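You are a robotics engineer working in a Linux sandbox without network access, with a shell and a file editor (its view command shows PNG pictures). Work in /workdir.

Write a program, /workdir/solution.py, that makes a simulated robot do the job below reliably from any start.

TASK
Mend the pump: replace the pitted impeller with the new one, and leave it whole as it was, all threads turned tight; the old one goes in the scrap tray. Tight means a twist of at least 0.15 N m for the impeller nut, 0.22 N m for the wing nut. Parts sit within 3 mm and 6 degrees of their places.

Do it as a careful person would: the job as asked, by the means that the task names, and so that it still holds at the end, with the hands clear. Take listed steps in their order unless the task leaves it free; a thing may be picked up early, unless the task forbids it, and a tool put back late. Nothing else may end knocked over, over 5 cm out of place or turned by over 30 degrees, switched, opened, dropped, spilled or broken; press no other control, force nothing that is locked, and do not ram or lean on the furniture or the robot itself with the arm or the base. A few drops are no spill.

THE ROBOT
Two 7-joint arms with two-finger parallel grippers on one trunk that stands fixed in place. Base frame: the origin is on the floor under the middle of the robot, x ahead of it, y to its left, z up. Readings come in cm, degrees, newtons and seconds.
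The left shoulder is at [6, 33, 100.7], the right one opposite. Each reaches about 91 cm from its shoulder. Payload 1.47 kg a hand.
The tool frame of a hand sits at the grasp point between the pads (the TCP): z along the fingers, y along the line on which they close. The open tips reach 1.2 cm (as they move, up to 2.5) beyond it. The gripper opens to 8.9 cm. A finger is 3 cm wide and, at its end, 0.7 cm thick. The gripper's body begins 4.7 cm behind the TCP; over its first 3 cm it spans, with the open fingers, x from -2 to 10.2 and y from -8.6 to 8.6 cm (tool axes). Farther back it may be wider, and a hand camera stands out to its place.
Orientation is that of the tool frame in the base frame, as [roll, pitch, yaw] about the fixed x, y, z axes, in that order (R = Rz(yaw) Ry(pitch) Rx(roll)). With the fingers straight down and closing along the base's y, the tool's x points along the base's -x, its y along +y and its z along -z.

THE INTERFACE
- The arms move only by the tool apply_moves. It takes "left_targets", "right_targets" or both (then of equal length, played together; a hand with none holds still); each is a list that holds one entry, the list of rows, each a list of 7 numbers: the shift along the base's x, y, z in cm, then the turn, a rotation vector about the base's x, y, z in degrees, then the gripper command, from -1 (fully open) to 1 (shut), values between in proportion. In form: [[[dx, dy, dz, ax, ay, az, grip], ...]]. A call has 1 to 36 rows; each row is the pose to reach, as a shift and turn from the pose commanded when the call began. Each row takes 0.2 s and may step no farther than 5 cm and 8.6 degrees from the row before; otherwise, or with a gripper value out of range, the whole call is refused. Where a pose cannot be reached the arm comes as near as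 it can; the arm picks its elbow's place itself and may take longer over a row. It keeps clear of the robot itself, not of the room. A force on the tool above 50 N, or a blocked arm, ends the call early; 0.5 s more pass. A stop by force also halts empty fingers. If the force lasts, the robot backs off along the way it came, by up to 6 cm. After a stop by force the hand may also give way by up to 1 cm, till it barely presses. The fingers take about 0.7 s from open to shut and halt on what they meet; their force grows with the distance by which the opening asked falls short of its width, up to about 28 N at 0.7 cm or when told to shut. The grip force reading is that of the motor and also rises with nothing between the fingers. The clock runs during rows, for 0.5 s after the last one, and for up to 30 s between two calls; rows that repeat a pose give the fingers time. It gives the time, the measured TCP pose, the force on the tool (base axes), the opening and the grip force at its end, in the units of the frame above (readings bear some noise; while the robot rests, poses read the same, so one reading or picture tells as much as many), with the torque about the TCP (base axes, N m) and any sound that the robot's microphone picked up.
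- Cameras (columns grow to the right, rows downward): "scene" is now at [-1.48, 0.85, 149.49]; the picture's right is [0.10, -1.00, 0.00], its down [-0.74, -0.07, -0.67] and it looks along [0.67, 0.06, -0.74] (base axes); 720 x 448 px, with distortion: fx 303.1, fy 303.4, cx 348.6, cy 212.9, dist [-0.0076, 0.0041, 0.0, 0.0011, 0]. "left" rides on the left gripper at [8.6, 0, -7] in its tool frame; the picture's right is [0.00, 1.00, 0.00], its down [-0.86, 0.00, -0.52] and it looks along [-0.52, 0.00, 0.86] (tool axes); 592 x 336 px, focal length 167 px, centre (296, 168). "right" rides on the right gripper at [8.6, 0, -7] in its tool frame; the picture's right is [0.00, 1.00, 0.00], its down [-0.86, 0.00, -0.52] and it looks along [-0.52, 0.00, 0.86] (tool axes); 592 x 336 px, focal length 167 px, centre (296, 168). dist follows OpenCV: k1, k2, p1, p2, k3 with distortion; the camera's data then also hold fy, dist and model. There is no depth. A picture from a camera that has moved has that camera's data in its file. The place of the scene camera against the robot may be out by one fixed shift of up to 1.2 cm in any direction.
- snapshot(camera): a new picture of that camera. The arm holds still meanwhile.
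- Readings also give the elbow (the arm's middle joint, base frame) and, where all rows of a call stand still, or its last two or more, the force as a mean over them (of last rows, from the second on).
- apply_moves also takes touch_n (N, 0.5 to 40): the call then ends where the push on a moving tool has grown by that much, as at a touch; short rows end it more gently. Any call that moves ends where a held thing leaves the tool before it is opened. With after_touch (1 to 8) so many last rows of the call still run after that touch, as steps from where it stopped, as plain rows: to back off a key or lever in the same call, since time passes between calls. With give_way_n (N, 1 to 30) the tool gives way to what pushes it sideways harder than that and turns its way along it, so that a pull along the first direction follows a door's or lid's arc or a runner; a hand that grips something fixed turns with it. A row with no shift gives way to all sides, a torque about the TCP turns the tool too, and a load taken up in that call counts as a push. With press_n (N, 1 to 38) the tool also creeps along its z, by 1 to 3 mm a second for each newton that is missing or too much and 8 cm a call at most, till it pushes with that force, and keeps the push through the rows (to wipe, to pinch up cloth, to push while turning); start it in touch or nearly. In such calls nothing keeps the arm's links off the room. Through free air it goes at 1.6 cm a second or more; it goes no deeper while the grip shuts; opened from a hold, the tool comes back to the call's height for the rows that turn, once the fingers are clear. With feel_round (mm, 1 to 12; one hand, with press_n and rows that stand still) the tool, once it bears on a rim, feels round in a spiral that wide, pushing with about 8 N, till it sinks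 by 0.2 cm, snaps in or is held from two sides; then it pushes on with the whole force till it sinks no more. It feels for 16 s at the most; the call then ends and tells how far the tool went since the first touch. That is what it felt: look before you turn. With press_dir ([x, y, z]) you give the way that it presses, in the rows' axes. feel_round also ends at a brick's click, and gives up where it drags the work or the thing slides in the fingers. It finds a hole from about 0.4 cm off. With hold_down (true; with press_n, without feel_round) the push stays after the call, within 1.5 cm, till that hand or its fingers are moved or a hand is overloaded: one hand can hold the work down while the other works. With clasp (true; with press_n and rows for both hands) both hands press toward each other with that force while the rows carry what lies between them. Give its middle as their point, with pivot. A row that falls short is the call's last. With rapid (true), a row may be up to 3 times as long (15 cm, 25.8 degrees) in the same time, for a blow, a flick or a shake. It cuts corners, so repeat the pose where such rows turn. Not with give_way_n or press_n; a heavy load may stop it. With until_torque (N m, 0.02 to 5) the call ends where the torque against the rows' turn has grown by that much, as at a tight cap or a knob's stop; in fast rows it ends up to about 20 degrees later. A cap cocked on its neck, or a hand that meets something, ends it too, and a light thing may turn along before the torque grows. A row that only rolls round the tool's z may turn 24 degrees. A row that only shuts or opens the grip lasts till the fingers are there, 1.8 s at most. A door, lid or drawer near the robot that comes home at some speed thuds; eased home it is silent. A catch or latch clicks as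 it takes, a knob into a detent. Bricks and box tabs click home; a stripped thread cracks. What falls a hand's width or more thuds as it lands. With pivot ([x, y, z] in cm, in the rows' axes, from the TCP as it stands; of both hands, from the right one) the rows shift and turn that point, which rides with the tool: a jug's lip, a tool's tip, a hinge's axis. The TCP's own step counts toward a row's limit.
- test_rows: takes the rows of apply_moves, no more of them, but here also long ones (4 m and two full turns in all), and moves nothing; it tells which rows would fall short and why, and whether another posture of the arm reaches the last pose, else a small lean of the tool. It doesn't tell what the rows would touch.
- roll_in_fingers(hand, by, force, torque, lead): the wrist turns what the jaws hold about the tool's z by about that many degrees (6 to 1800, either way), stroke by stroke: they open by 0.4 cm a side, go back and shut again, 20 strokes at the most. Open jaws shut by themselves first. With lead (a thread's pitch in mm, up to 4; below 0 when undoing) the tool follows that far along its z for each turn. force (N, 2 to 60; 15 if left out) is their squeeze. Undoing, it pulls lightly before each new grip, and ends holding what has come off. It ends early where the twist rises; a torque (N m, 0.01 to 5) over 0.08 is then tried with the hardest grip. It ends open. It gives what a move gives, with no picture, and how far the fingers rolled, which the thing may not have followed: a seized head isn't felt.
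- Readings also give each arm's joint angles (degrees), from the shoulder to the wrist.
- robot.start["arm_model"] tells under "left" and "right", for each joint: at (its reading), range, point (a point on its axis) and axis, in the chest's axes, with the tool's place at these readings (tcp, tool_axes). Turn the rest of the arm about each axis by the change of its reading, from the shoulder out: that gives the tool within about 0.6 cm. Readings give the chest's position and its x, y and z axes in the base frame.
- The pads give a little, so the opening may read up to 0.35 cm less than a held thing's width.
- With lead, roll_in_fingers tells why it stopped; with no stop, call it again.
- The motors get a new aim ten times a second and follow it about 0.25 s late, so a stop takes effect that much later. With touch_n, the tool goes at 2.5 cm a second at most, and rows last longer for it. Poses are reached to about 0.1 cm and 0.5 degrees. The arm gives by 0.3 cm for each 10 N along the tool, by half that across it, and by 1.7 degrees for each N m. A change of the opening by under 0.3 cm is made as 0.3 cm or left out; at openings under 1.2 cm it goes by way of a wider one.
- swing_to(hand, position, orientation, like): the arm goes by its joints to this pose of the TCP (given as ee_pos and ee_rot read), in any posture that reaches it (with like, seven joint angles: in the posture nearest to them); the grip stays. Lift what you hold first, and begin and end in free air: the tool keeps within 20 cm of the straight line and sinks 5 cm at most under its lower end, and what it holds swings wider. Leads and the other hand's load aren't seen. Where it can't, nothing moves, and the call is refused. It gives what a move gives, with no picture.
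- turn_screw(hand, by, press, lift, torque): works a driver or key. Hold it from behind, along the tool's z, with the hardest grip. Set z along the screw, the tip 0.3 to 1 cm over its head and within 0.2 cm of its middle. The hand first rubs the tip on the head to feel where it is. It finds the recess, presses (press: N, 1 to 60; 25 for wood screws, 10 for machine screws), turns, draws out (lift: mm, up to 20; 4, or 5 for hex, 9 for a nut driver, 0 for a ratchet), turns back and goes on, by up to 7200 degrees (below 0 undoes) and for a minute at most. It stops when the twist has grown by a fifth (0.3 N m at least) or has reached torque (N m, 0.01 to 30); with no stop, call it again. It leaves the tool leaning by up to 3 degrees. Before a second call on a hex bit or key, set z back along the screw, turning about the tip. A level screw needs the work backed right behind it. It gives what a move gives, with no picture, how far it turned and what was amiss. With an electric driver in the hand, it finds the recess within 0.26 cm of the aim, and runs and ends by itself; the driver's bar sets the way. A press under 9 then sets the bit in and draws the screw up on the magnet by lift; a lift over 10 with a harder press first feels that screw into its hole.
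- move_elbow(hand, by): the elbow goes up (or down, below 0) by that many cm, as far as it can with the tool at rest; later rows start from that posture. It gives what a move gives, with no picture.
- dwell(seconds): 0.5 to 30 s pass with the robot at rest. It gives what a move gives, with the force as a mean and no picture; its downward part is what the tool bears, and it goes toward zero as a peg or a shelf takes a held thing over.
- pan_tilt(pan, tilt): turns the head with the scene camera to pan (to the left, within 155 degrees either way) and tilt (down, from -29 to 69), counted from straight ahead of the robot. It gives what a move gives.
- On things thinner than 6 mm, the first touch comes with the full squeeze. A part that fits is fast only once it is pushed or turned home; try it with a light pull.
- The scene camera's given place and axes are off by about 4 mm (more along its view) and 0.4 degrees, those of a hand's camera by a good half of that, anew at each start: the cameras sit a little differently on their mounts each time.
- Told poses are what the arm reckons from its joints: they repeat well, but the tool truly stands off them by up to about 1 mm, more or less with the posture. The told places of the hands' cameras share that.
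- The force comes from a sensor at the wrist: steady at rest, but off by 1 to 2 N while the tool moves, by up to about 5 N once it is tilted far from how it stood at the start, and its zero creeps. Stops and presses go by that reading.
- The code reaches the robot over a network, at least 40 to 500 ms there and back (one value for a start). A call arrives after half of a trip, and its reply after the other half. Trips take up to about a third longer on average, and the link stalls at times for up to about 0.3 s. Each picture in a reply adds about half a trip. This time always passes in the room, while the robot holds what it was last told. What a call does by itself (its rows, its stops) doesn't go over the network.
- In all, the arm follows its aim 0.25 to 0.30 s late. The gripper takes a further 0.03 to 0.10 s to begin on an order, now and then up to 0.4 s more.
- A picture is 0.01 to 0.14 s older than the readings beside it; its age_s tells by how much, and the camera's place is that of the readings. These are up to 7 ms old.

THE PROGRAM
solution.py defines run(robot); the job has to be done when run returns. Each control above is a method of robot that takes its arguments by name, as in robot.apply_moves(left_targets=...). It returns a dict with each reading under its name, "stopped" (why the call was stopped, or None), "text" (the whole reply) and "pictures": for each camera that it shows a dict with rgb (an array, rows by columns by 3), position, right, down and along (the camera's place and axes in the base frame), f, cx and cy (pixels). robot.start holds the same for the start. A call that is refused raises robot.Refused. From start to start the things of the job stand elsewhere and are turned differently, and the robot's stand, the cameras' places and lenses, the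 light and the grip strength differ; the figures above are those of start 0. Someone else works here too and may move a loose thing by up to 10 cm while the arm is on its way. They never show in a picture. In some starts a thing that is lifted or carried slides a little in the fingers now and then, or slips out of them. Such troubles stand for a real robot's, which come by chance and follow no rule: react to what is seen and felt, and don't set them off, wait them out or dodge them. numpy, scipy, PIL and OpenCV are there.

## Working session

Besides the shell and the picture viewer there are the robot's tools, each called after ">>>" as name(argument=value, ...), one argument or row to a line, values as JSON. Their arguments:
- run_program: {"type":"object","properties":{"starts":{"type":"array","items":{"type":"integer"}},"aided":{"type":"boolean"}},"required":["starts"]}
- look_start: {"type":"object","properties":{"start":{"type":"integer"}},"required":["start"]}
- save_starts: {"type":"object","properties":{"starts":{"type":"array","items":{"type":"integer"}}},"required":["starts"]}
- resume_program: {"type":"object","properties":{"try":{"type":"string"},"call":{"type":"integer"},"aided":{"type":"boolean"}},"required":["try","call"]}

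Start 0 reads:
t: 0.0
left_ee_pos: [40.94, 21.51, 104.9]
left_ee_rot: [180.0, -0.1, 180.0]
left_force: [0.0, 0.0, 0.0]
left_ft_torque: [0.0, 0.0, 0.0]
left_grip_width: 8.87
left_gripper_force: 0.0
left_joint angles: [37.5, -22.6, -16.0, 124.6, -6.2, 77.3, -156.0]
left_elbow: [1.7, 38.2, 129.7]
right_ee_pos: [42.22, -18.91, 106.01]
right_ee_rot: [-179.8, 0.0, 180.0]
right_force: [0.0, 0.0, 0.0]
right_ft_torque: [0.0, 0.0, 0.0]
right_grip_width: 8.87
right_gripper_force: 0.1
right_joint angles: [82.1, -29.1, -47.8, 118.5, -21.4, 82.7, -139.0]
right_elbow: [8.3, -44.61, 128.02]
chest position: [-0.0, 0.01, 100.7]
chest axes: [[1.0, 0.0, 0.0], [0.0, 1.0, 0.0], [0.0, 0.0, 1.0]]
head pan, tilt: [5.5, 48.1]
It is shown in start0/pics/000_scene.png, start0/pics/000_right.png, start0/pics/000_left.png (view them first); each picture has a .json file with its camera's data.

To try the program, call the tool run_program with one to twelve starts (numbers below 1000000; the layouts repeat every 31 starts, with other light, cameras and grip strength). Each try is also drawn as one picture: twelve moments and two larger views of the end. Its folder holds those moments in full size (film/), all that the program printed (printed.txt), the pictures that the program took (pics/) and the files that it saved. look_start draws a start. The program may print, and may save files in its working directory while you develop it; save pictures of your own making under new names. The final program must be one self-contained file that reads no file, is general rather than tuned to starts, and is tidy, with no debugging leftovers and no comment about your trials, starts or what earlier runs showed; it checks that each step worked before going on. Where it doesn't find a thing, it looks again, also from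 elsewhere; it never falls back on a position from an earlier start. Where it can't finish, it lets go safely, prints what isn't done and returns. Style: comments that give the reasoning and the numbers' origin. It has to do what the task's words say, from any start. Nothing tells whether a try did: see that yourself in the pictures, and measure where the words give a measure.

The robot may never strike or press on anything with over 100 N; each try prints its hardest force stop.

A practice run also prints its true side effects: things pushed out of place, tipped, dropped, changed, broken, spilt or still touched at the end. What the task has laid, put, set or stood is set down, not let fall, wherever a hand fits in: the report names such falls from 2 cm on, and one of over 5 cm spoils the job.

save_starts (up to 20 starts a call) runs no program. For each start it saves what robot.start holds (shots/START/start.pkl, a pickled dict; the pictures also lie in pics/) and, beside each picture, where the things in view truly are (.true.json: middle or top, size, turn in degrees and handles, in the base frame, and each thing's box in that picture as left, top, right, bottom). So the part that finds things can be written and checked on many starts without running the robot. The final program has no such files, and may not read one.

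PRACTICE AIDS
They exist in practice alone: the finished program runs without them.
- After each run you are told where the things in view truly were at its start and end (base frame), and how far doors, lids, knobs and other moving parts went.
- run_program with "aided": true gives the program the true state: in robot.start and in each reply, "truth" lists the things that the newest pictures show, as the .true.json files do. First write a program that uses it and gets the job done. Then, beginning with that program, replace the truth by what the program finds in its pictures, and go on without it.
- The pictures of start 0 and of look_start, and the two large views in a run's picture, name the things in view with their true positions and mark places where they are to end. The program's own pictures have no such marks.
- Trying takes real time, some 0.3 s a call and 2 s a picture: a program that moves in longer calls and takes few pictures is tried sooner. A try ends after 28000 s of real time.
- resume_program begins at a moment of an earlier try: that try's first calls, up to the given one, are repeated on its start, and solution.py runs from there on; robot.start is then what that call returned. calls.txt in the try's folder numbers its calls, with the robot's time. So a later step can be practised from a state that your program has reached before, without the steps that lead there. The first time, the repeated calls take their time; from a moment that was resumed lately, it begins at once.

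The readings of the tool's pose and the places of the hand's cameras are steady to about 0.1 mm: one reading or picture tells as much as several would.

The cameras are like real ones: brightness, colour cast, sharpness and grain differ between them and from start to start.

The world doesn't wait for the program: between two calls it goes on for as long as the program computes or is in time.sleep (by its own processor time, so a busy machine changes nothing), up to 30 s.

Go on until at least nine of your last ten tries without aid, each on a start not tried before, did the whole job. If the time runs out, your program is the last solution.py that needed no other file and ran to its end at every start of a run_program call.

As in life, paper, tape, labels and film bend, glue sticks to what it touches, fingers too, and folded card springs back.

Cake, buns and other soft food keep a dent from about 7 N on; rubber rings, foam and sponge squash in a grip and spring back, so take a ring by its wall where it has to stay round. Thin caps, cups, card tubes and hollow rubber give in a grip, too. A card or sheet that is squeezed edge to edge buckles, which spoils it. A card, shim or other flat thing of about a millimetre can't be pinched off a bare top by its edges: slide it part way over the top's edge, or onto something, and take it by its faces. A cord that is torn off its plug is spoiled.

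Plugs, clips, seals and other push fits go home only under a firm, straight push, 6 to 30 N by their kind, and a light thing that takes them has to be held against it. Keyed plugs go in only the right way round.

```bash
cd /workdir; ls -laR . | head -50; cat start0/pics/*.json; nproc; free -g; python3 -V; pip list 2>/dev/null
```

```text
.:
total 16
drwxr-xr-x  4 agent agent 4096 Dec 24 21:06 .
drwxr-xr-x 22 root  root  4096 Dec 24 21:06 ..
drwxr-xr-x  2 agent agent 4096 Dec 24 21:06 pics
drwxr-xr-x  3 agent agent 4096 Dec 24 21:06 start0

./pics:
total 8
drwxr-xr-x 2 agent agent 4096 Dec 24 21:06 .
drwxr-xr-x 4 agent agent 4096 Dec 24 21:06 ..

./start0:
total 12
drwxr-xr-x 3 agent agent 4096 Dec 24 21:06 .
drwxr-xr-x 4 agent agent 4096 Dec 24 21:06 ..
drwxr-xr-x 2 agent agent 4096 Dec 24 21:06 pics

./start0/pics:
total 1032
drwxr-xr-x 2 agent agent   4096 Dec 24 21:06 .
drwxr-xr-x 3 agent agent   4096 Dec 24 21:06 ..
-rw-r--r-- 1 agent agent    192 Jan  1  1970 000_left.json
-rw-r--r-- 1 agent agent 277663 Jan  1  1970 000_left.png
-rw-r--r-- 1 agent agent    195 Jan  1  1970 000_right.json
-rw-r--r-- 1 agent agent 271216 Jan  1  1970 000_right.png
-rw-r--r-- 1 agent agent    269 Jan  1  1970 000_scene.json
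-rw-r--r-- 1 agent agent 481432 Jan  1  1970 000_scene.png
{"position": [32.31, 21.46, 112.01], "right": [-0.0011, 1.0, 0.0011], "down": [0.8571, 0.0004, 0.5152], "along": [0.5152, 0.0016, -0.8571], "f": 166.6, "cx": 296.0, "cy": 168.0, "age_s": 0.05}{"position": [33.64, -18.85, 113.08], "right": [-0.0025, 1.0, -0.0013], "down": [0.8561, 0.0029, 0.5167], "along": [0.5167, 0.0002, -0.8561], "f": 166.6, "cx": 296.0, "cy": 168.0, "age_s": 0.043}{"position": [-1.48, 0.85, 149.49], "right": [0.0967, -0.9953, 0.0], "down": [-0.7405, -0.0719, -0.6682], "along": [0.6651, 0.0646, -0.744], "f": 303.1, "cx": 348.6, "cy": 212.9, "fy": 303.4, "dist": [-0.0076, 0.0041, 0.0, 0.0011, 0], "model": "radial", "age_s": 0.038}2
               total        used        free      shared  buff/cache   available
Mem:               3           0           3           0           0           3
Swap:              0           0           0
Python 3.13.15
```

View /workdir/start0/pics/000_scene.png

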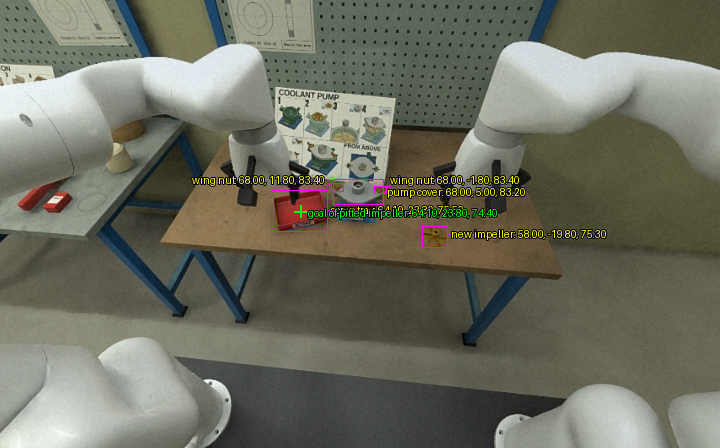

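View /workdir/start0/pics/000_right.png

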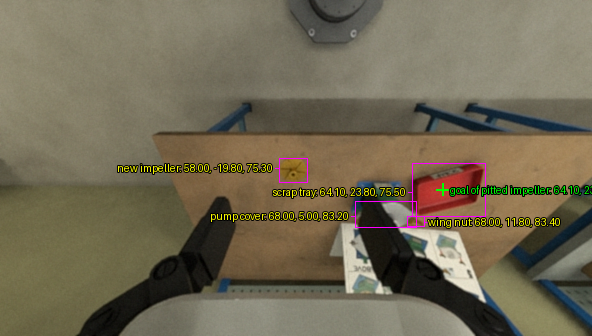

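View /workdir/start0/pics/000_left.png

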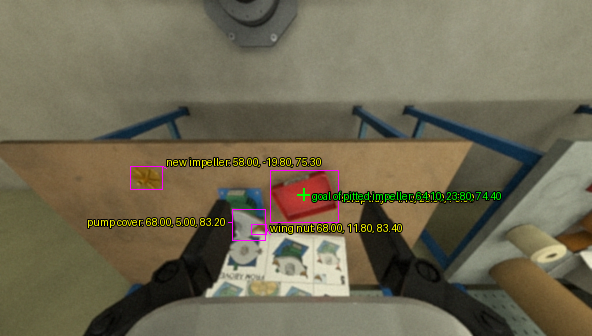

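>>> save_starts(
  starts=[0,1,2,3,4,5,6,7,8,9,10,11,12,13,14,15,16,17,18,19],
)

```text
shots/0: start.pkl, pics/000_scene.true.json, pics/000_right.true.json, pics/000_left.true.json
shots/1: start.pkl, pics/000_scene.true.json, pics/000_right.true.json, pics/000_left.true.json
shots/2: start.pkl, pics/000_scene.true.json, pics/000_right.true.json, pics/000_left.true.json
shots/3: start.pkl, pics/000_scene.true.json, pics/000_right.true.json, pics/000_left.true.json
shots/4: start.pkl, pics/000_scene.true.json, pics/000_right.true.json, pics/000_left.true.json
shots/5: start.pkl, pics/000_scene.true.json, pics/000_right.true.json, pics/000_left.true.json
shots/6: start.pkl, pics/000_scene.true.json, pics/000_right.true.json, pics/000_left.true.json
shots/7: start.pkl, pics/000_scene.true.json, pics/000_right.true.json, pics/000_left.true.json
shots/8: start.pkl, pics/000_scene.true.json, pics/000_right.true.json, pics/000_left.true.json
shots/9: start.pkl, pics/000_scene.true.json, pics/000_right.true.json, pics/000_left.true.json
shots/10: start.pkl, pics/000_scene.true.json, pics/000_right.true.json, pics/000_left.true.json
shots/11: start.pkl, pics/000_scene.true.json, pics/000_right.true.json, pics/000_left.true.json
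shots/12: start.pkl, pics/000_scene.true.json, pics/000_right.true.json, pics/000_left.true.json
shots/13: start.pkl, pics/000_scene.true.json, pics/000_right.true.json, pics/000_left.true.json
shots/14: start.pkl, pics/000_scene.true.json, pics/000_right.true.json, pics/000_left.true.json
shots/15: start.pkl, pics/000_scene.true.json, pics/000_right.true.json, pics/000_left.true.json
shots/16: start.pkl, pics/000_scene.true.json, pics/000_right.true.json, pics/000_left.true.json
shots/17: start.pkl, pics/000_scene.true.json, pics/000_right.true.json, pics/000_left.true.json
shots/18: start.pkl, pics/000_scene.true.json, pics/000_right.true.json, pics/000_left.true.json
shots/19: start.pkl, pics/000_scene.true.json, pics/000_right.true.json, pics/000_left.true.json
```

```bash
cd /workdir; ls -R shots | head -30; cat shots/0/pics/*.true.json; python3 -c "
import pickle
d=pickle.load(open('shots/0/start.pkl','rb'))
for k,v in d.items():
    if k!='pictures': print(k,':',v)
    else:
        for c,p in v.items(): print(c,{a:(b if a!='rgb' else b.shape) for a,b in p.items()})
import cv2,scipy,numpy; print(cv2.__version__,scipy.__version__,numpy.__version__)
"
```

```text
shots:
0
1
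10
11
12
13
14
15
16
17
18
19
2
3
4
5
6
7
8
9

shots/0:
pics
start.pkl

shots/0/pics:
000_left.json
000_left.png
000_left.true.json
{"time_s": 0.0, "things": [{"name": "new impeller", "centre": [58.0, -19.8, 75.3], "size": [7.6, 7.6, 2.6], "yaw": -58.0, "tilt": 0, "foot_top_z": [74.0, 76.6], "box": [130, 166, 162, 189]}, {"name": "pump cover", "centre": [68.0, 5.0, 83.2], "size": [16.0, 10.8, 3.6], "yaw": -90.0, "tilt": 0, "foot_top_z": [81.4, 85.0], "box": [232, 209, 265, 240]}, {"name": "wing nut", "centre": [68.0, 11.8, 83.4], "size": [3.8, 1.7, 2.3], "yaw": -90.0, "tilt": 0, "foot_top_z": [82.3, 84.6], "box": [251, 224, 266, 234]}, {"name": "wing nut", "centre": [68.0, -1.8, 83.4], "size": [3.8, 1.7, 2.3], "yaw": -90.0, "tilt": 0, "foot_top_z": [82.3, 84.6]}, {"name": "scrap tray", "top": [64.1, 23.8, 74.4], "size": [15.4, 12.4], "yaw": -69.0}, {"name": "scrap tray", "centre": [64.1, 23.8, 75.5], "size": [16.0, 13.0, 3.0], "yaw": -69.0, "tilt": 0, "foot_top_z": [74.0, 77.0], "box": [270, 170, 338, 222]}]}{"time_s": 0.0, "things": [{"name": "new impeller", "centre": [58.0, -19.8, 75.3], "size": [7.6, 7.6, 2.6], "yaw": -58.0, "tilt": 0, "foot_top_z": [74.0, 76.6], "box": [279, 158, 307, 182]}, {"name": "pump cover", "centre": [68.0, 5.0, 83.2], "size": [16.0, 10.8, 3.6], "yaw": -90.0, "tilt": 0, "foot_top_z": [81.4, 85.0], "box": [355, 201, 416, 227]}, {"name": "wing nut", "centre": [68.0, 11.8, 83.4], "size": [3.8, 1.7, 2.3], "yaw": -90.0, "tilt": 0, "foot_top_z": [82.3, 84.6], "box": [407, 216, 424, 226]}, {"name": "wing nut", "centre": [68.0, -1.8, 83.4], "size": [3.8, 1.7, 2.3], "yaw": -90.0, "tilt": 0, "foot_top_z": [82.3, 84.6]}, {"name": "scrap tray", "top": [64.1, 23.8, 74.4], "size": [15.4, 12.4], "yaw": -69.0}, {"name": "scrap tray", "centre": [64.1, 23.8, 75.5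], "size": [16.0, 13.0, 3.0], "yaw": -69.0, "tilt": 0, "foot_top_z": [74.0, 77.0], "box": [412, 163, 485, 216]}]}{"time_s": 0.0, "things": [{"name": "new impeller", "centre": [58.0, -19.8, 75.3], "size": [7.6, 7.6, 2.6], "yaw": -58.0, "tilt": 0, "foot_top_z": [74.0, 76.6], "box": [422, 226, 447, 247]}, {"name": "pump cover", "centre": [68.0, 5.0, 83.2], "size": [16.0, 10.8, 3.6], "yaw": -90.0, "tilt": 0, "foot_top_z": [81.4, 85.0], "box": [333, 179, 383, 204]}, {"name": "wing nut", "centre": [68.0, 11.8, 83.4], "size": [3.8, 1.7, 2.3], "yaw": -90.0, "tilt": 0, "foot_top_z": [82.3, 84.6], "box": [331, 183, 343, 191]}, {"name": "wing nut", "centre": [68.0, -1.8, 83.4], "size": [3.8, 1.7, 2.3], "yaw": -90.0, "tilt": 0, "foot_top_z": [82.3, 84.6], "box": [374, 186, 386, 193]}, {"name": "scrap tray", "top": [64.1, 23.8, 74.4], "size": [15.4, 12.4], "yaw": -69.0}, {"name": "scrap tray", "centre": [64.1, 23.8, 75.5], "size": [16.0, 13.0, 3.0], "yaw": -69.0, "tilt": 0, "foot_top_z": [74.0, 77.0], "box": [273, 190, 327, 231]}]}stopped : None
text : t: 0.0
left_ee_pos: [40.94, 21.51, 104.9]
left_ee_rot: [180.0, -0.1, 180.0]
left_force: [0.0, 0.0, 0.0]
left_ft_torque: [0.0, 0.0, 0.0]
left_grip_width: 8.87
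left_gripper_force: 0.0
left_joint angles: [37.5, -22.6, -16.0, 124.6, -6.2, 77.3, -156.0]
left_elbow: [1.7, 38.2, 129.7]
right_ee_pos: [42.22, -18.91, 106.01]
right_ee_rot: [-179.8, 0.0, 180.0]
right_force: [0.0, 0.0, 0.0]
right_ft_torque: [0.0, 0.0, 0.0]
right_grip_width: 8.87
right_gripper_force: 0.1
right_joint angles: [82.1, -29.1, -47.8, 118.5, -21.4, 82.7, -139.0]
right_elbow: [8.3, -44.61, 128.02]
chest position: [-0.0, 0.01, 100.7]
chest axes: [[1.0, 0.0, 0.0], [0.0, 1.0, 0.0], [0.0, 0.0, 1.0]]
head pan, tilt: [5.5, 48.1]
t : 0.0
left_ee_pos : [40.94, 21.51, 104.9]
left_ee_rot : [180.0, -0.1, 180.0]
left_force : [0.0, 0.0, 0.0]
left_ft_torque : [0.0, 0.0, 0.0]
left_grip_width : 8.87
left_gripper_force : 0.0
left_joint angles : [37.5, -22.6, -16.0, 124.6, -6.2, 77.3, -156.0]
left_elbow : [1.7, 38.2, 129.7]
right_ee_pos : [42.22, -18.91, 106.01]
right_ee_rot : [-179.8, 0.0, 180.0]
right_force : [0.0, 0.0, 0.0]
right_ft_torque : [0.0, 0.0, 0.0]
right_grip_width : 8.87
right_gripper_force : 0.1
right_joint angles : [82.1, -29.1, -47.8, 118.5, -21.4, 82.7, -139.0]
right_elbow : [8.3, -44.61, 128.02]
chest position : [-0.0, 0.01, 100.7]
chest axes : [[1.0, 0.0, 0.0], [0.0, 1.0, 0.0], [0.0, 0.0, 1.0]]
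head pan, tilt : [5.5, 48.1]
scene {'position': array([ -1.48,   0.85, 149.49]), 'right': array([ 0.0967, -0.9953,  0.    ]), 'down': array([-0.7405, -0.0719, -0.6682]), 'along': array([ 0.6651,  0.0646, -0.744 ]), 'f': 303.1, 'cx': 348.6, 'cy': 212.9, 'fy': 303.4, 'dist': array([-0.0076,  0.0041,  0.    ,  0.0011,  0.    ]), 'model': 'radial', 'age_s': 0.038, 'rgb': (448, 720, 3)}
right {'position': array([ 33.64, -18.85, 113.08]), 'right': array([-0.0025,  1.    , -0.0013]), 'down': array([0.8561, 0.0029, 0.5167]), 'along': array([ 5.167e-01,  2.000e-04, -8.561e-01]), 'f': 166.6, 'cx': 296.0, 'cy': 168.0, 'age_s': 0.043, 'rgb': (336, 592, 3)}
left {'position': array([ 32.31,  21.46, 112.01]), 'right': array([-0.0011,  1.    ,  0.0011]), 'down': array([8.571e-01, 4.000e-04, 5.152e-01]), 'along': array([ 0.5152,  0.0016, -0.8571]), 'f': 166.6, 'cx': 296.0, 'cy': 168.0, 'age_s': 0.05, 'rgb': (336, 592, 3)}
arm_model : {'left': {'at': [37.52, -22.56, -16.03, 124.64, -6.15, 77.33, -155.98], 'range': [[-175.0, 175.0], [-116.0, 118.0], [-175.0, 175.0], [-3.0, 181.0], [-175.0, 175.0], [-95.0, 178.0], [-175.0, 175.0]], 'point': [[6.0, 33.0, 0.0], [6.0, 33.0, 0.0], [-2.91, 39.85, 27.06], [1.66, 38.16, 28.99], [34.06, 24.62, 28.92], [34.06, 24.62, 28.92], [40.98, 21.52, 19.2]], 'axis': [[0.0, 0.0, -1.0], [0.6091, 0.7931, 0.0], [0.3043, -0.2337, -0.9235], [0.3832, 0.9176, -0.1059], [-0.8905, 0.3975, 0.2216], [0.4073, 0.9133, -0.0014], [0.0026, 0.0004, 1.0]], 'slides': [False, False, False, False, False, False, False], 'tcp': [40.94, 21.51, 4.22], 'tool_axes': [[-1.0, 0.0002, 0.0026], [0.0002, 1.0, -0.0004], [-0.0026, -0.0004, -1.0]]}, 'right': {'at': [82.09, -29.07, -47.84, 118.46, -21.4, 82.68, -139.03], 'range': [[-175.0, 175.0], [-116.0, 118.0], [-175.0, 175.0], [-3.0, 181.0],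 [-175.0, 175.0], [-95.0, 178.0], [-175.0, 175.0]], 'point': [[6.0, -33.0, 0.0], [6.0, -33.0, 0.0], [4.04, -47.1, 25.61], [8.32, -44.59, 27.32], [36.5, -23.82, 30.03], [36.5, -23.82, 30.03], [42.23, -18.86, 20.31]], 'axis': [[0.0, 0.0, 1.0], [-0.9905, 0.1376, 0.0], [-0.0668, -0.4813, 0.874], [-0.5757, 0.7341, 0.3602], [0.7483, 0.6505, -0.1298], [-0.6562, 0.7545, -0.0016], [-0.0008, -0.0028, -1.0]], 'slides': [False, False, False, False, False, False, False], 'tcp': [42.22, -18.9, 5.33], 'tool_axes': [[-1.0, -0.0008, 0.0008], [-0.0008, 1.0, -0.0028], [-0.0008, -0.0028, -1.0]]}}
4.12.0 1.16.1 2.3.5
```

>>> save_starts(
  starts=[20,21,22,23,24,25,26,27,28,29,30],
)

```text
shots/20: start.pkl, pics/000_scene.true.json, pics/000_right.true.json, pics/000_left.true.json
shots/21: start.pkl, pics/000_scene.true.json, pics/000_right.true.json, pics/000_left.true.json
shots/22: start.pkl, pics/000_scene.true.json, pics/000_right.true.json, pics/000_left.true.json
shots/23: start.pkl, pics/000_scene.true.json, pics/000_right.true.json, pics/000_left.true.json
shots/24: start.pkl, pics/000_scene.true.json, pics/000_right.true.json, pics/000_left.true.json
shots/25: start.pkl, pics/000_scene.true.json, pics/000_right.true.json, pics/000_left.true.json
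shots/26: start.pkl, pics/000_scene.true.json, pics/000_right.true.json, pics/000_left.true.json
shots/27: start.pkl, pics/000_scene.true.json, pics/000_right.true.json, pics/000_left.true.json
shots/28: start.pkl, pics/000_scene.true.json, pics/000_right.true.json, pics/000_left.true.json
shots/29: start.pkl, pics/000_scene.true.json, pics/000_right.true.json, pics/000_left.true.json
shots/30: start.pkl, pics/000_scene.true.json, pics/000_right.true.json, pics/000_left.true.json
```

```bash
cd /workdir; cat > summ.py <<'E'
import json,pickle,sys
for s in range(31):
    try: t=json.load(open(f'shots/{s}/pics/000_scene.true.json'))
    except Exception as e: continue
    d=pickle.load(open(f'shots/{s}/start.pkl','rb'))
    print(s, d['head pan, tilt'], d['left_ee_pos'],d['right_ee_pos'], d['chest position'])
    for x in t['things']:
        if 'centre' in x: print('    ',x['name'],x['centre'],x['size'],x['yaw'])
E
python3 summ.py
python3 -c "
import cv2,numpy as np,pickle
ims=[]
for s in range(20):
    im=pickle.load(open(f'shots/{s}/start.pkl','rb'))['pictures']['scene']['rgb'][:,:,::-1]
    ims.append(im[60:330,160:560])
cv2.imwrite('m.png',np.vstack([np.hstack(ims[i*4:i*4+4]) for i in range(5)]))
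"
```

```text
0 [5.5, 48.1] [40.94, 21.51, 104.9] [42.22, -18.91, 106.01] [-0.0, 0.01, 100.7]
     new impeller [58.0, -19.8, 75.3] [7.6, 7.6, 2.6] -58.0
     pump cover [68.0, 5.0, 83.2] [16.0, 10.8, 3.6] -90.0
     wing nut [68.0, 11.8, 83.4] [3.8, 1.7, 2.3] -90.0
     wing nut [68.0, -1.8, 83.4] [3.8, 1.7, 2.3] -90.0
     scrap tray [64.1, 23.8, 75.5] [16.0, 13.0, 3.0] -69.0
1 [11.6, 46.7] [37.97, 26.44, 111.95] [37.13, -12.62, 110.35] [-0.01, -0.01, 100.7]
     new impeller [72.8, -17.4, 75.3] [7.6, 7.6, 2.6] 173.0
     pump cover [68.0, 10.0, 83.2] [16.0, 10.8, 3.6] -90.0
     wing nut [68.0, 16.8, 83.4] [3.8, 1.7, 2.3] -90.0
     wing nut [68.0, 3.2, 83.4] [3.8, 1.7, 2.3] -90.0
2 [-4.1, 49.8] [36.64, 13.82, 112.82] [40.62, -22.15, 105.35] [0.01, -0.02, 100.7]
     new impeller [67.2, -23.6, 75.3] [7.6, 7.6, 2.6] 14.0
     pump cover [68.0, 0.0, 83.2] [16.0, 10.8, 3.6] -90.0
     impeller nut [68.0, 0.0, 83.2] [2.2, 2.2, 1.6] -90.0
     wing nut [68.0, 6.8, 83.4] [3.8, 1.7, 2.3] -90.0
     wing nut [68.0, -6.8, 83.4] [3.8, 1.7, 2.3] -90.0
3 [8.6, 45.7] [45.53, 30.58, 103.92] [43.11, -16.84, 106.88] [-0.01, 0.01, 100.69]
     new impeller [70.8, -10.7, 75.3] [7.6, 7.6, 2.6] 76.0
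     pump cover [68.0, 5.0, 83.2] [16.0, 10.8, 3.6] -90.0
     impeller nut [68.0, 5.0, 83.2] [2.2, 2.2, 1.6] -90.0
     wing nut [68.0, 11.8, 83.4] [3.8, 1.7, 2.3] -90.0
     wing nut [68.0, -1.8, 83.4] [3.8, 1.7, 2.3] -90.0
     scrap tray [68.9, 28.4, 75.5] [16.0, 13.0, 3.0] -79.0
4 [0.3, 48.0] [43.93, 14.53, 103.8] [40.91, -21.49, 108.43] [-0.01, 0.01, 100.71]
     new impeller [58.2, -27.9, 75.3] [7.6, 7.6, 2.6] -1.0
     pump cover [68.0, 0.0, 83.2] [16.0, 10.8, 3.6] -90.0
     impeller nut [68.0, 0.0, 83.2] [2.2, 2.2, 1.6] -90.0
     wing nut [68.0, 6.8, 83.4] [3.8, 1.7, 2.3] -90.0
     wing nut [68.0, -6.8, 83.4] [3.8, 1.7, 2.3] -90.0
     scrap tray [67.8, 21.9, 75.5] [16.0, 13.0, 3.0] -73.0
5 [-8.6, 47.4] [44.58, 12.41, 104.33] [34.1, -19.26, 112.76] [-0.01, -0.0, 100.7]
     new impeller [63.4, -24.2, 75.3] [7.6, 7.6, 2.6] 162.0
     pump cover [68.0, -10.0, 83.2] [16.0, 10.8, 3.6] -90.0
     wing nut [68.0, -3.2, 83.4] [3.8, 1.7, 2.3] -90.0
     wing nut [68.0, -16.8, 83.4] [3.8, 1.7, 2.3] -90.0
     scrap tray [64.2, 5.0, 75.5] [16.0, 13.0, 3.0] 12.0
6 [8.4, 50.6] [40.8, 21.83, 109.0] [37.3, -11.93, 112.9] [0.0, 0.01, 100.71]
     new impeller [58.5, -17.2, 75.3] [7.6, 7.6, 2.6] 35.0
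     pump cover [68.0, 0.0, 83.2] [16.0, 10.8, 3.6] -90.0
     wing nut [68.0, 6.8, 83.4] [3.8, 1.7, 2.3] -90.0
     wing nut [68.0, -6.8, 83.4] [3.8, 1.7, 2.3] -90.0
     scrap tray [65.4, 16.8, 75.5] [16.0, 13.0, 3.0] -24.0
7 [6.2, 47.8] [35.71, 16.12, 112.33] [44.02, -14.36, 106.71] [-0.0, 0.01, 100.68]
     new impeller [60.4, -11.8, 75.3] [7.6, 7.6, 2.6] -15.0
     pump cover [68.0, 0.0, 83.2] [16.0, 10.8, 3.6] -90.0
     wing nut [68.0, 6.8, 83.4] [3.8, 1.7, 2.3] -90.0
     wing nut [68.0, -6.8, 83.4] [3.8, 1.7, 2.3] -90.0
     scrap tray [60.3, 15.1, 75.5] [16.0, 13.0, 3.0] 17.0
8 [8.6, 45.0] [38.39, 25.83, 111.72] [44.31, -13.29, 102.6] [-0.0, 0.0, 100.69]
     new impeller [78.1, 0.7, 75.3] [7.6, 7.6, 2.6] -103.0
     pump cover [68.0, 10.0, 83.2] [16.0, 10.8, 3.6] -90.0
     impeller nut [68.0, 10.0, 83.2] [2.2, 2.2, 1.6] -90.0
     wing nut [68.0, 16.8, 83.4] [3.8, 1.7, 2.3] -90.0
     wing nut [68.0, 3.2, 83.4] [3.8, 1.7, 2.3] -90.0
9 [5.0, 47.2] [39.22, 24.57, 109.81] [43.96, -14.51, 104.39] [0.0, 0.01, 100.7]
     new impeller [57.4, -2.0, 75.3] [7.6, 7.6, 2.6] -79.0
     pump cover [68.0, 0.0, 83.2] [16.0, 10.8, 3.6] -90.0
     wing nut [68.0, 6.8, 83.4] [3.8, 1.7, 2.3] -90.0
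     wing nut [68.0, -6.8, 83.4] [3.8, 1.7, 2.3] -90.0
10 [-1.6, 47.2] [38.51, 25.61, 110.54] [45.22, -9.95, 103.27] [-0.0, -0.01, 100.7]
     new impeller [68.6, -24.9, 75.3] [7.6, 7.6, 2.6] -157.0
     pump cover [68.0, 10.0, 83.2] [16.0, 10.8, 3.6] -90.0
     wing nut [68.0, 16.8, 83.4] [3.8, 1.7, 2.3] -90.0
     wing nut [68.0, 3.2, 83.4] [3.8, 1.7, 2.3] -90.0
     scrap tray [62.7, 24.8, 75.5] [16.0, 13.0, 3.0] -12.0
11 [2.2, 47.3] [40.87, 21.69, 103.28] [44.24, -13.54, 104.85] [0.0, 0.01, 100.7]
     new impeller [56.0, -6.5, 75.3] [7.6, 7.6, 2.6] -6.0
     pump cover [68.0, 0.0, 83.2] [16.0, 10.8, 3.6] -90.0
     impeller nut [68.0, 0.0, 83.2] [2.2, 2.2, 1.6] -90.0
     wing nut [68.0, 6.8, 83.4] [3.8, 1.7, 2.3] -90.0
     wing nut [68.0, -6.8, 83.4] [3.8, 1.7, 2.3] -90.0
     scrap tray [68.0, 20.0, 75.5] [16.0, 13.0, 3.0] -143.0
12 [-0.8, 46.0] [36.2, 14.93, 113.37] [36.73, -13.44, 111.92] [0.01, 0.02, 100.7]
     new impeller [69.7, -23.6, 75.3] [7.6, 7.6, 2.6] -108.0
     pump cover [68.0, 0.0, 83.2] [16.0, 10.8, 3.6] -90.0
     impeller nut [68.0, 0.0, 83.2] [2.2, 2.2, 1.6] -90.0
     wing nut [68.0, 6.8, 83.4] [3.8, 1.7, 2.3] -90.0
     wing nut [68.0, -6.8, 83.4] [3.8, 1.7, 2.3] -90.0
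13 [8.4, 50.1] [37.53, 11.27, 110.85] [34.53, -18.53, 111.23] [0.01, 0.01, 100.7]
     new impeller [56.0, -9.2, 75.3] [7.6, 7.6, 2.6] 10.0
     pump cover [68.0, -10.0, 83.2] [16.0, 10.8, 3.6] -90.0
     impeller nut [68.0, -10.0, 83.2] [2.2, 2.2, 1.6] -90.0
     wing nut [68.0, -3.2, 83.4] [3.8, 1.7, 2.3] -90.0
     wing nut [68.0, -16.8, 83.4] [3.8, 1.7, 2.3] -90.0
14 [-1.4, 46.8] [36.98, 12.71, 113.12] [32.37, -22.07, 113.27] [0.02, 0.01, 100.69]
     new impeller [60.8, -21.2, 75.3] [7.6, 7.6, 2.6] 17.0
     pump cover [68.0, -10.0, 83.2] [16.0, 10.8, 3.6] -90.0
     impeller nut [68.0, -10.0, 83.2] [2.2, 2.2, 1.6] -90.0
     wing nut [68.0, -3.2, 83.4] [3.8, 1.7, 2.3] -90.0
     wing nut [68.0, -16.8, 83.4] [3.8, 1.7, 2.3] -90.0
15 [2.8, 44.9] [36.8, 13.35, 110.07] [41.64, -20.27, 103.58] [0.01, 0.01, 100.7]
     new impeller [73.5, -10.3, 75.3] [7.6, 7.6, 2.6] 143.0
     pump cover [68.0, 0.0, 83.2] [16.0, 10.8, 3.6] -90.0
     wing nut [68.0, 6.8, 83.4] [3.8, 1.7, 2.3] -90.0
     wing nut [68.0, -6.8, 83.4] [3.8, 1.7, 2.3] -90.0
16 [5.2, 48.6] [42.52, 18.14, 104.59] [37.61, -10.98, 108.89] [0.0, 0.01, 100.71]
     new impeller [55.1, -12.0, 75.3] [7.6, 7.6, 2.6] 146.0
     pump cover [68.0, 5.0, 83.2] [16.0, 10.8, 3.6] -90.0
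     impeller nut [68.0, 5.0, 83.2] [2.2, 2.2, 1.6] -90.0
     wing nut [68.0, 11.8, 83.4] [3.8, 1.7, 2.3] -90.0
     wing nut [68.0, -1.8, 83.4] [3.8, 1.7, 2.3] -90.0
     scrap tray [60.3, 30.4, 75.5] [16.0, 13.0, 3.0] -96.0
17 [-2.6, 46.3] [44.51, 12.61, 105.71] [36.95, -13.0, 110.46] [-0.02, -0.0, 100.7]
     new impeller [60.4, -14.8, 75.3] [7.6, 7.6, 2.6] -140.0
     pump cover [68.0, -5.0, 83.2] [16.0, 10.8, 3.6] -90.0
     wing nut [68.0, 1.8, 83.4] [3.8, 1.7, 2.3] -90.0
     wing nut [68.0, -11.8, 83.4] [3.8, 1.7, 2.3] -90.0
     scrap tray [67.0, 20.4, 75.5] [16.0, 13.0, 3.0] -72.0
18 [3.1, 46.2] [33.96, 19.5, 112.74] [37.69, -10.74, 109.23] [-0.01, 0.02, 100.7]
     new impeller [71.0, -12.9, 75.3] [7.6, 7.6, 2.6] -108.0
     pump cover [68.0, 10.0, 83.2] [16.0, 10.8, 3.6] -90.0
     impeller nut [68.0, 10.0, 83.2] [2.2, 2.2, 1.6] -90.0
     wing nut [68.0, 16.8, 83.4] [3.8, 1.7, 2.3] -90.0
     wing nut [68.0, 3.2, 83.4] [3.8, 1.7, 2.3] -90.0
19 [-12.7, 50.9] [43.22, 16.49, 103.55] [39.43, -24.25, 111.66] [0.01, -0.01, 100.69]
     new impeller [65.2, -30.1, 75.3] [7.6, 7.6, 2.6] -41.0
     pump cover [68.0, -5.0, 83.2] [16.0, 10.8, 3.6] -90.0
     wing nut [68.0, 1.8, 83.4] [3.8, 1.7, 2.3] -90.0
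     wing nut [68.0, -11.8, 83.4] [3.8, 1.7, 2.3] -90.0
     scrap tray [58.2, 11.7, 75.5] [16.0, 13.0, 3.0] -77.0
20 [0.4, 46.0] [37.02, 12.8, 108.02] [41.85, -19.87, 105.47] [0.0, -0.02, 100.69]
     new impeller [68.1, -23.0, 75.3] [7.6, 7.6, 2.6] -156.0
     pump cover [68.0, 0.0, 83.2] [16.0, 10.8, 3.6] -90.0
     impeller nut [68.0, 0.0, 83.2] [2.2, 2.2, 1.6] -90.0
     wing nut [68.0, 6.8, 83.4] [3.8, 1.7, 2.3] -90.0
     wing nut [68.0, -6.8, 83.4] [3.8, 1.7, 2.3] -90.0
21 [9.7, 47.4] [36.53, 14.14, 109.89] [43.49, -15.83, 105.42] [0.01, -0.0, 100.68]
     new impeller [71.2, -16.6, 75.3] [7.6, 7.6, 2.6] -57.0
     pump cover [68.0, 0.0, 83.2] [16.0, 10.8, 3.6] -90.0
     wing nut [68.0, 6.8, 83.4] [3.8, 1.7, 2.3] -90.0
     wing nut [68.0, -6.8, 83.4] [3.8, 1.7, 2.3] -90.0
     scrap tray [62.2, 21.4, 75.5] [16.0, 13.0, 3.0] -113.0
22 [-0.3, 46.4] [45.15, 10.26, 103.26] [40.07, -23.05, 108.43] [0.02, -0.01, 100.7]
     new impeller [67.3, -20.5, 75.3] [7.6, 7.6, 2.6] -71.0
     pump cover [68.0, -10.0, 83.2] [16.0, 10.8, 3.6] -90.0
     impeller nut [68.0, -10.0, 83.2] [2.2, 2.2, 1.6] -90.0
     wing nut [68.0, -3.2, 83.4] [3.8, 1.7, 2.3] -90.0
     wing nut [68.0, -16.8, 83.4] [3.8, 1.7, 2.3] -90.0
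     scrap tray [68.0, 16.8, 75.5] [16.0, 13.0, 3.0] -62.0
23 [1.8, 36.1] [42.93, 17.35, 105.13] [42.98, -17.19, 105.78] [0.01, -0.01, 100.7]
     new impeller [67.6, -12.6, 75.3] [7.6, 7.6, 2.6] 165.0
     pump cover [68.0, 0.0, 83.2] [16.0, 10.8, 3.6] -90.0
     impeller nut [68.0, 0.0, 83.2] [2.2, 2.2, 1.6] -90.0
     wing nut [68.0, 6.8, 83.4] [3.8, 1.7, 2.3] -90.0
     wing nut [68.0, -6.8, 83.4] [3.8, 1.7, 2.3] -90.0
     scrap tray [63.9, 15.8, 75.5] [16.0, 13.0, 3.0] 159.0
24 [5.4, 48.0] [40.49, 22.47, 105.83] [37.57, -11.05, 108.06] [-0.02, -0.02, 100.69]
     new impeller [59.2, -23.7, 75.3] [7.6, 7.6, 2.6] -21.0
     pump cover [68.0, 5.0, 83.2] [16.0, 10.8, 3.6] -90.0
     impeller nut [68.0, 5.0, 83.2] [2.2, 2.2, 1.6] -90.0
     wing nut [68.0, 11.8, 83.4] [3.8, 1.7, 2.3] -90.0
     wing nut [68.0, -1.8, 83.4] [3.8, 1.7, 2.3] -90.0
     scrap tray [63.8, 23.0, 75.5] [16.0, 13.0, 3.0] 116.0
25 [9.6, 46.4] [34.92, 17.76, 111.57] [36.12, -15.17, 109.37] [0.0, -0.02, 100.69]
     new impeller [69.2, -13.1, 75.3] [7.6, 7.6, 2.6] 116.0
     pump cover [68.0, 5.0, 83.2] [16.0, 10.8, 3.6] -90.0
     impeller nut [68.0, 5.0, 83.2] [2.2, 2.2, 1.6] -90.0
     wing nut [68.0, 11.8, 83.4] [3.8, 1.7, 2.3] -90.0
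     wing nut [68.0, -1.8, 83.4] [3.8, 1.7, 2.3] -90.0
26 [12.4, 47.5] [40.82, 21.77, 102.95] [41.64, -20.25, 102.62] [0.02, 0.0, 100.71]
     new impeller [72.3, -12.1, 75.3] [7.6, 7.6, 2.6] -71.0
     pump cover [68.0, 0.0, 83.2] [16.0, 10.8, 3.6] -90.0
     impeller nut [68.0, 0.0, 83.2] [2.2, 2.2, 1.6] -90.0
     wing nut [68.0, 6.8, 83.4] [3.8, 1.7, 2.3] -90.0
     wing nut [68.0, -6.8, 83.4] [3.8, 1.7, 2.3] -90.0
     scrap tray [62.0, 24.0, 75.5] [16.0, 13.0, 3.0] -129.0
27 [5.8, 46.3] [40.26, 22.8, 109.14] [35.38, -16.78, 110.59] [0.0, -0.0, 100.69]
     new impeller [69.0, -20.7, 75.3] [7.6, 7.6, 2.6] -75.0
     pump cover [68.0, 5.0, 83.2] [16.0, 10.8, 3.6] -90.0
     impeller nut [68.0, 5.0, 83.2] [2.2, 2.2, 1.6] -90.0
     wing nut [68.0, 11.8, 83.4] [3.8, 1.7, 2.3] -90.0
     wing nut [68.0, -1.8, 83.4] [3.8, 1.7, 2.3] -90.0
     scrap tray [67.3, 23.7, 75.5] [16.0, 13.0, 3.0] -84.0
28 [4.3, 46.1] [41.18, 21.12, 106.55] [34.98, -17.64, 111.98] [0.02, -0.0, 100.71]
     new impeller [65.0, -12.6, 75.3] [7.6, 7.6, 2.6] 112.0
     pump cover [68.0, 0.0, 83.2] [16.0, 10.8, 3.6] -90.0
     impeller nut [68.0, 0.0, 83.2] [2.2, 2.2, 1.6] -90.0
     wing nut [68.0, 6.8, 83.4] [3.8, 1.7, 2.3] -90.0
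     wing nut [68.0, -6.8, 83.4] [3.8, 1.7, 2.3] -90.0
     scrap tray [67.2, 25.2, 75.5] [16.0, 13.0, 3.0] -77.0
29 [9.4, 49.8] [41.0, 21.44, 103.29] [36.49, -14.19, 108.22] [0.0, -0.02, 100.7]
     new impeller [58.0, -4.3, 75.3] [7.6, 7.6, 2.6] -69.0
     pump cover [68.0, -5.0, 83.2] [16.0, 10.8, 3.6] -90.0
     wing nut [68.0, 1.8, 83.4] [3.8, 1.7, 2.3] -90.0
     wing nut [68.0, -11.8, 83.4] [3.8, 1.7, 2.3] -90.0
     scrap tray [66.9, 21.2, 75.5] [16.0, 13.0, 3.0] -52.0
30 [-8.5, 49.4] [42.06, 19.32, 107.08] [41.38, -20.66, 104.29] [0.01, 0.0, 100.69]
     new impeller [63.8, -26.5, 75.3] [7.6, 7.6, 2.6] -54.0
     pump cover [68.0, 0.0, 83.2] [16.0, 10.8, 3.6] -90.0
     impeller nut [68.0, 0.0, 83.2] [2.2, 2.2, 1.6] -90.0
     wing nut [68.0, 6.8, 83.4] [3.8, 1.7, 2.3] -90.0
     wing nut [68.0, -6.8, 83.4] [3.8, 1.7, 2.3] -90.0
     scrap tray [69.5, 17.0, 75.5] [16.0, 13.0, 3.0] -114.0
```

View /workdir/m.png

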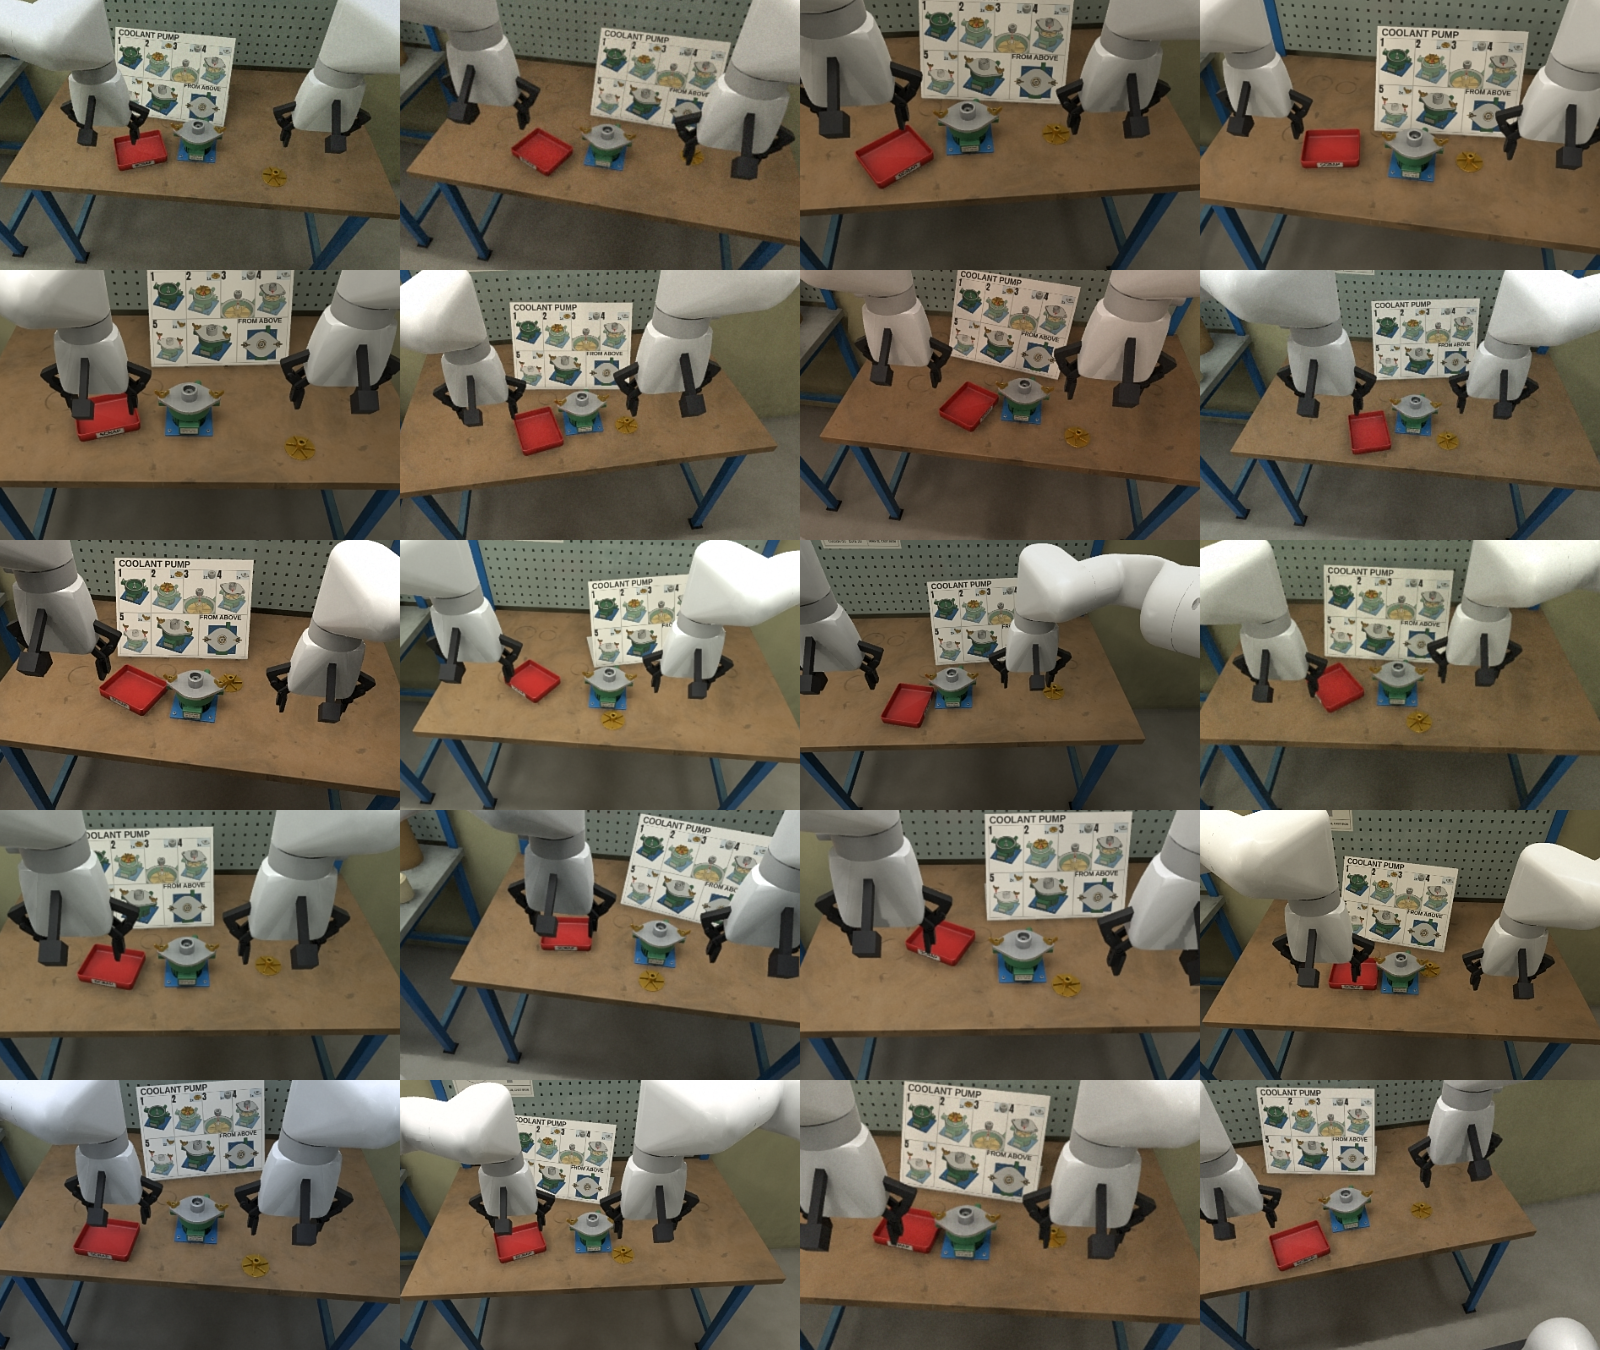

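```bash
cd /workdir; cat > lib0.py <<'E'
import numpy as np, cv2, pickle, json
from scipy.spatial.transform import Rotation as Rot
def R_of(rpy): return Rot.from_euler('xyz', rpy, degrees=True)
def down(yaw=0, pitch=0, roll=0):
    # yaw 0: camera toward robot; pitch>0: fingers lean forward
    return Rot.from_euler('z', yaw, degrees=True)*Rot.from_euler('y', -pitch, degrees=True)*Rot.from_euler('x', roll, degrees=True)*R_of([180,0,180])
class Bot:
    def __init__(s, robot):
        s.r=robot; s.last=robot.start; s.grip={'left':-1,'right':-1}; s.n=0
    def pos(s,h): return np.array(s.last[h+'_ee_pos'],float)
    def rot(s,h): return R_of(s.last[h+'_ee_rot'])
    def call(s,name,**k):
        s.last=getattr(s.r,name)(**k); return s.last
    def show(s,h,tag=''):
        l=s.last
        print(tag,'t',l['t'],h,l[h+'_ee_pos'],l[h+'_ee_rot'],'F',l[h+'_force'],'T',l[h+'_ft_torque'],'w',l[h+'_grip_width'],l[h+'_gripper_force'],'q',l[h+'_joint angles'],'stop',l['stopped'])
    def move(s,h,p=None,R=None,grip=None,step=3.,astep=7.,**k):
        p0=s.pos(h);R0=s.rot(h)
        d=np.zeros(3) if p is None else np.array(p,float)-p0
        rv=np.zeros(3) if R is None else (R*R0.inv()).as_rotvec(degrees=True)
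        n=max(1,int(np.ceil(max(np.linalg.norm(d)/step,np.linalg.norm(rv)/astep))))
        if grip is not None: s.grip[h]=grip
        n=min(n,36)
        rows=[list(d*i/n)+list(rv*i/n)+[s.grip[h]] for i in range(1,n+1)]
        return s.call('apply_moves',**{h+'_targets':[[[float(x) for x in r] for r in rows]]},**k)
    def snap(s,cam,name):
        r=s.r.snapshot(camera=cam); p=r['pictures'][cam]
        pickle.dump({'pic':p,'truth':r.get('truth'),'read':{k:v for k,v in r.items() if k not in('pictures',)}},open(name+'.pkl','wb'))
        cv2.imwrite(name+'.png',p['rgb'][:,:,::-1]); return p
E
cat lib0.py > solution.py; cat >> solution.py <<'E'
def run(robot):
    b=Bot(robot)
    print(robot.start.get('truth'))
    h='right'
    b.move('left',[40,35,105]); print(b.last['text']); print(b.last.keys())
    b.move(h,[68,5,100],down(0)); b.show(h); b.snap(h,'a0')
    b.move(h,[68,5,90],down(0)); b.show(h); b.snap(h,'a1')
    b.move(h,[68,11.8,89],down(0)); b.show(h); b.snap(h,'a2')
    b.move(h,[72,5,93],down(0,-25)); b.show(h); b.snap(h,'a3')
    b.move(h,[70,5,100],down(0,30)); b.show(h); b.snap(h,'a4')
    b.move(h,[78,12,98],down(0,35)); b.show(h); b.snap(h,'a5')
    b.move(h,[78,-2,98],down(0,35)); b.show(h); b.snap(h,'a6')
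    b.move(h,[58,5,98],down(0,30)); b.show(h)
    b.move(h,[58,5,83],down(0,45)); b.show(h); b.snap(h,'a7')
    b.move(h,[58,-19.8,90],down(0,0)); b.show(h); b.snap(h,'a8')
    b.move(h,[58,-19.8,80],down(0,0)); b.show(h); b.snap(h,'a9')
    b.move(h,[60,-19.8,80],down(0,-25)); b.show(h); b.snap(h,'a10')
    b.snap('scene','a11')
E
```

```text
(no output)
```

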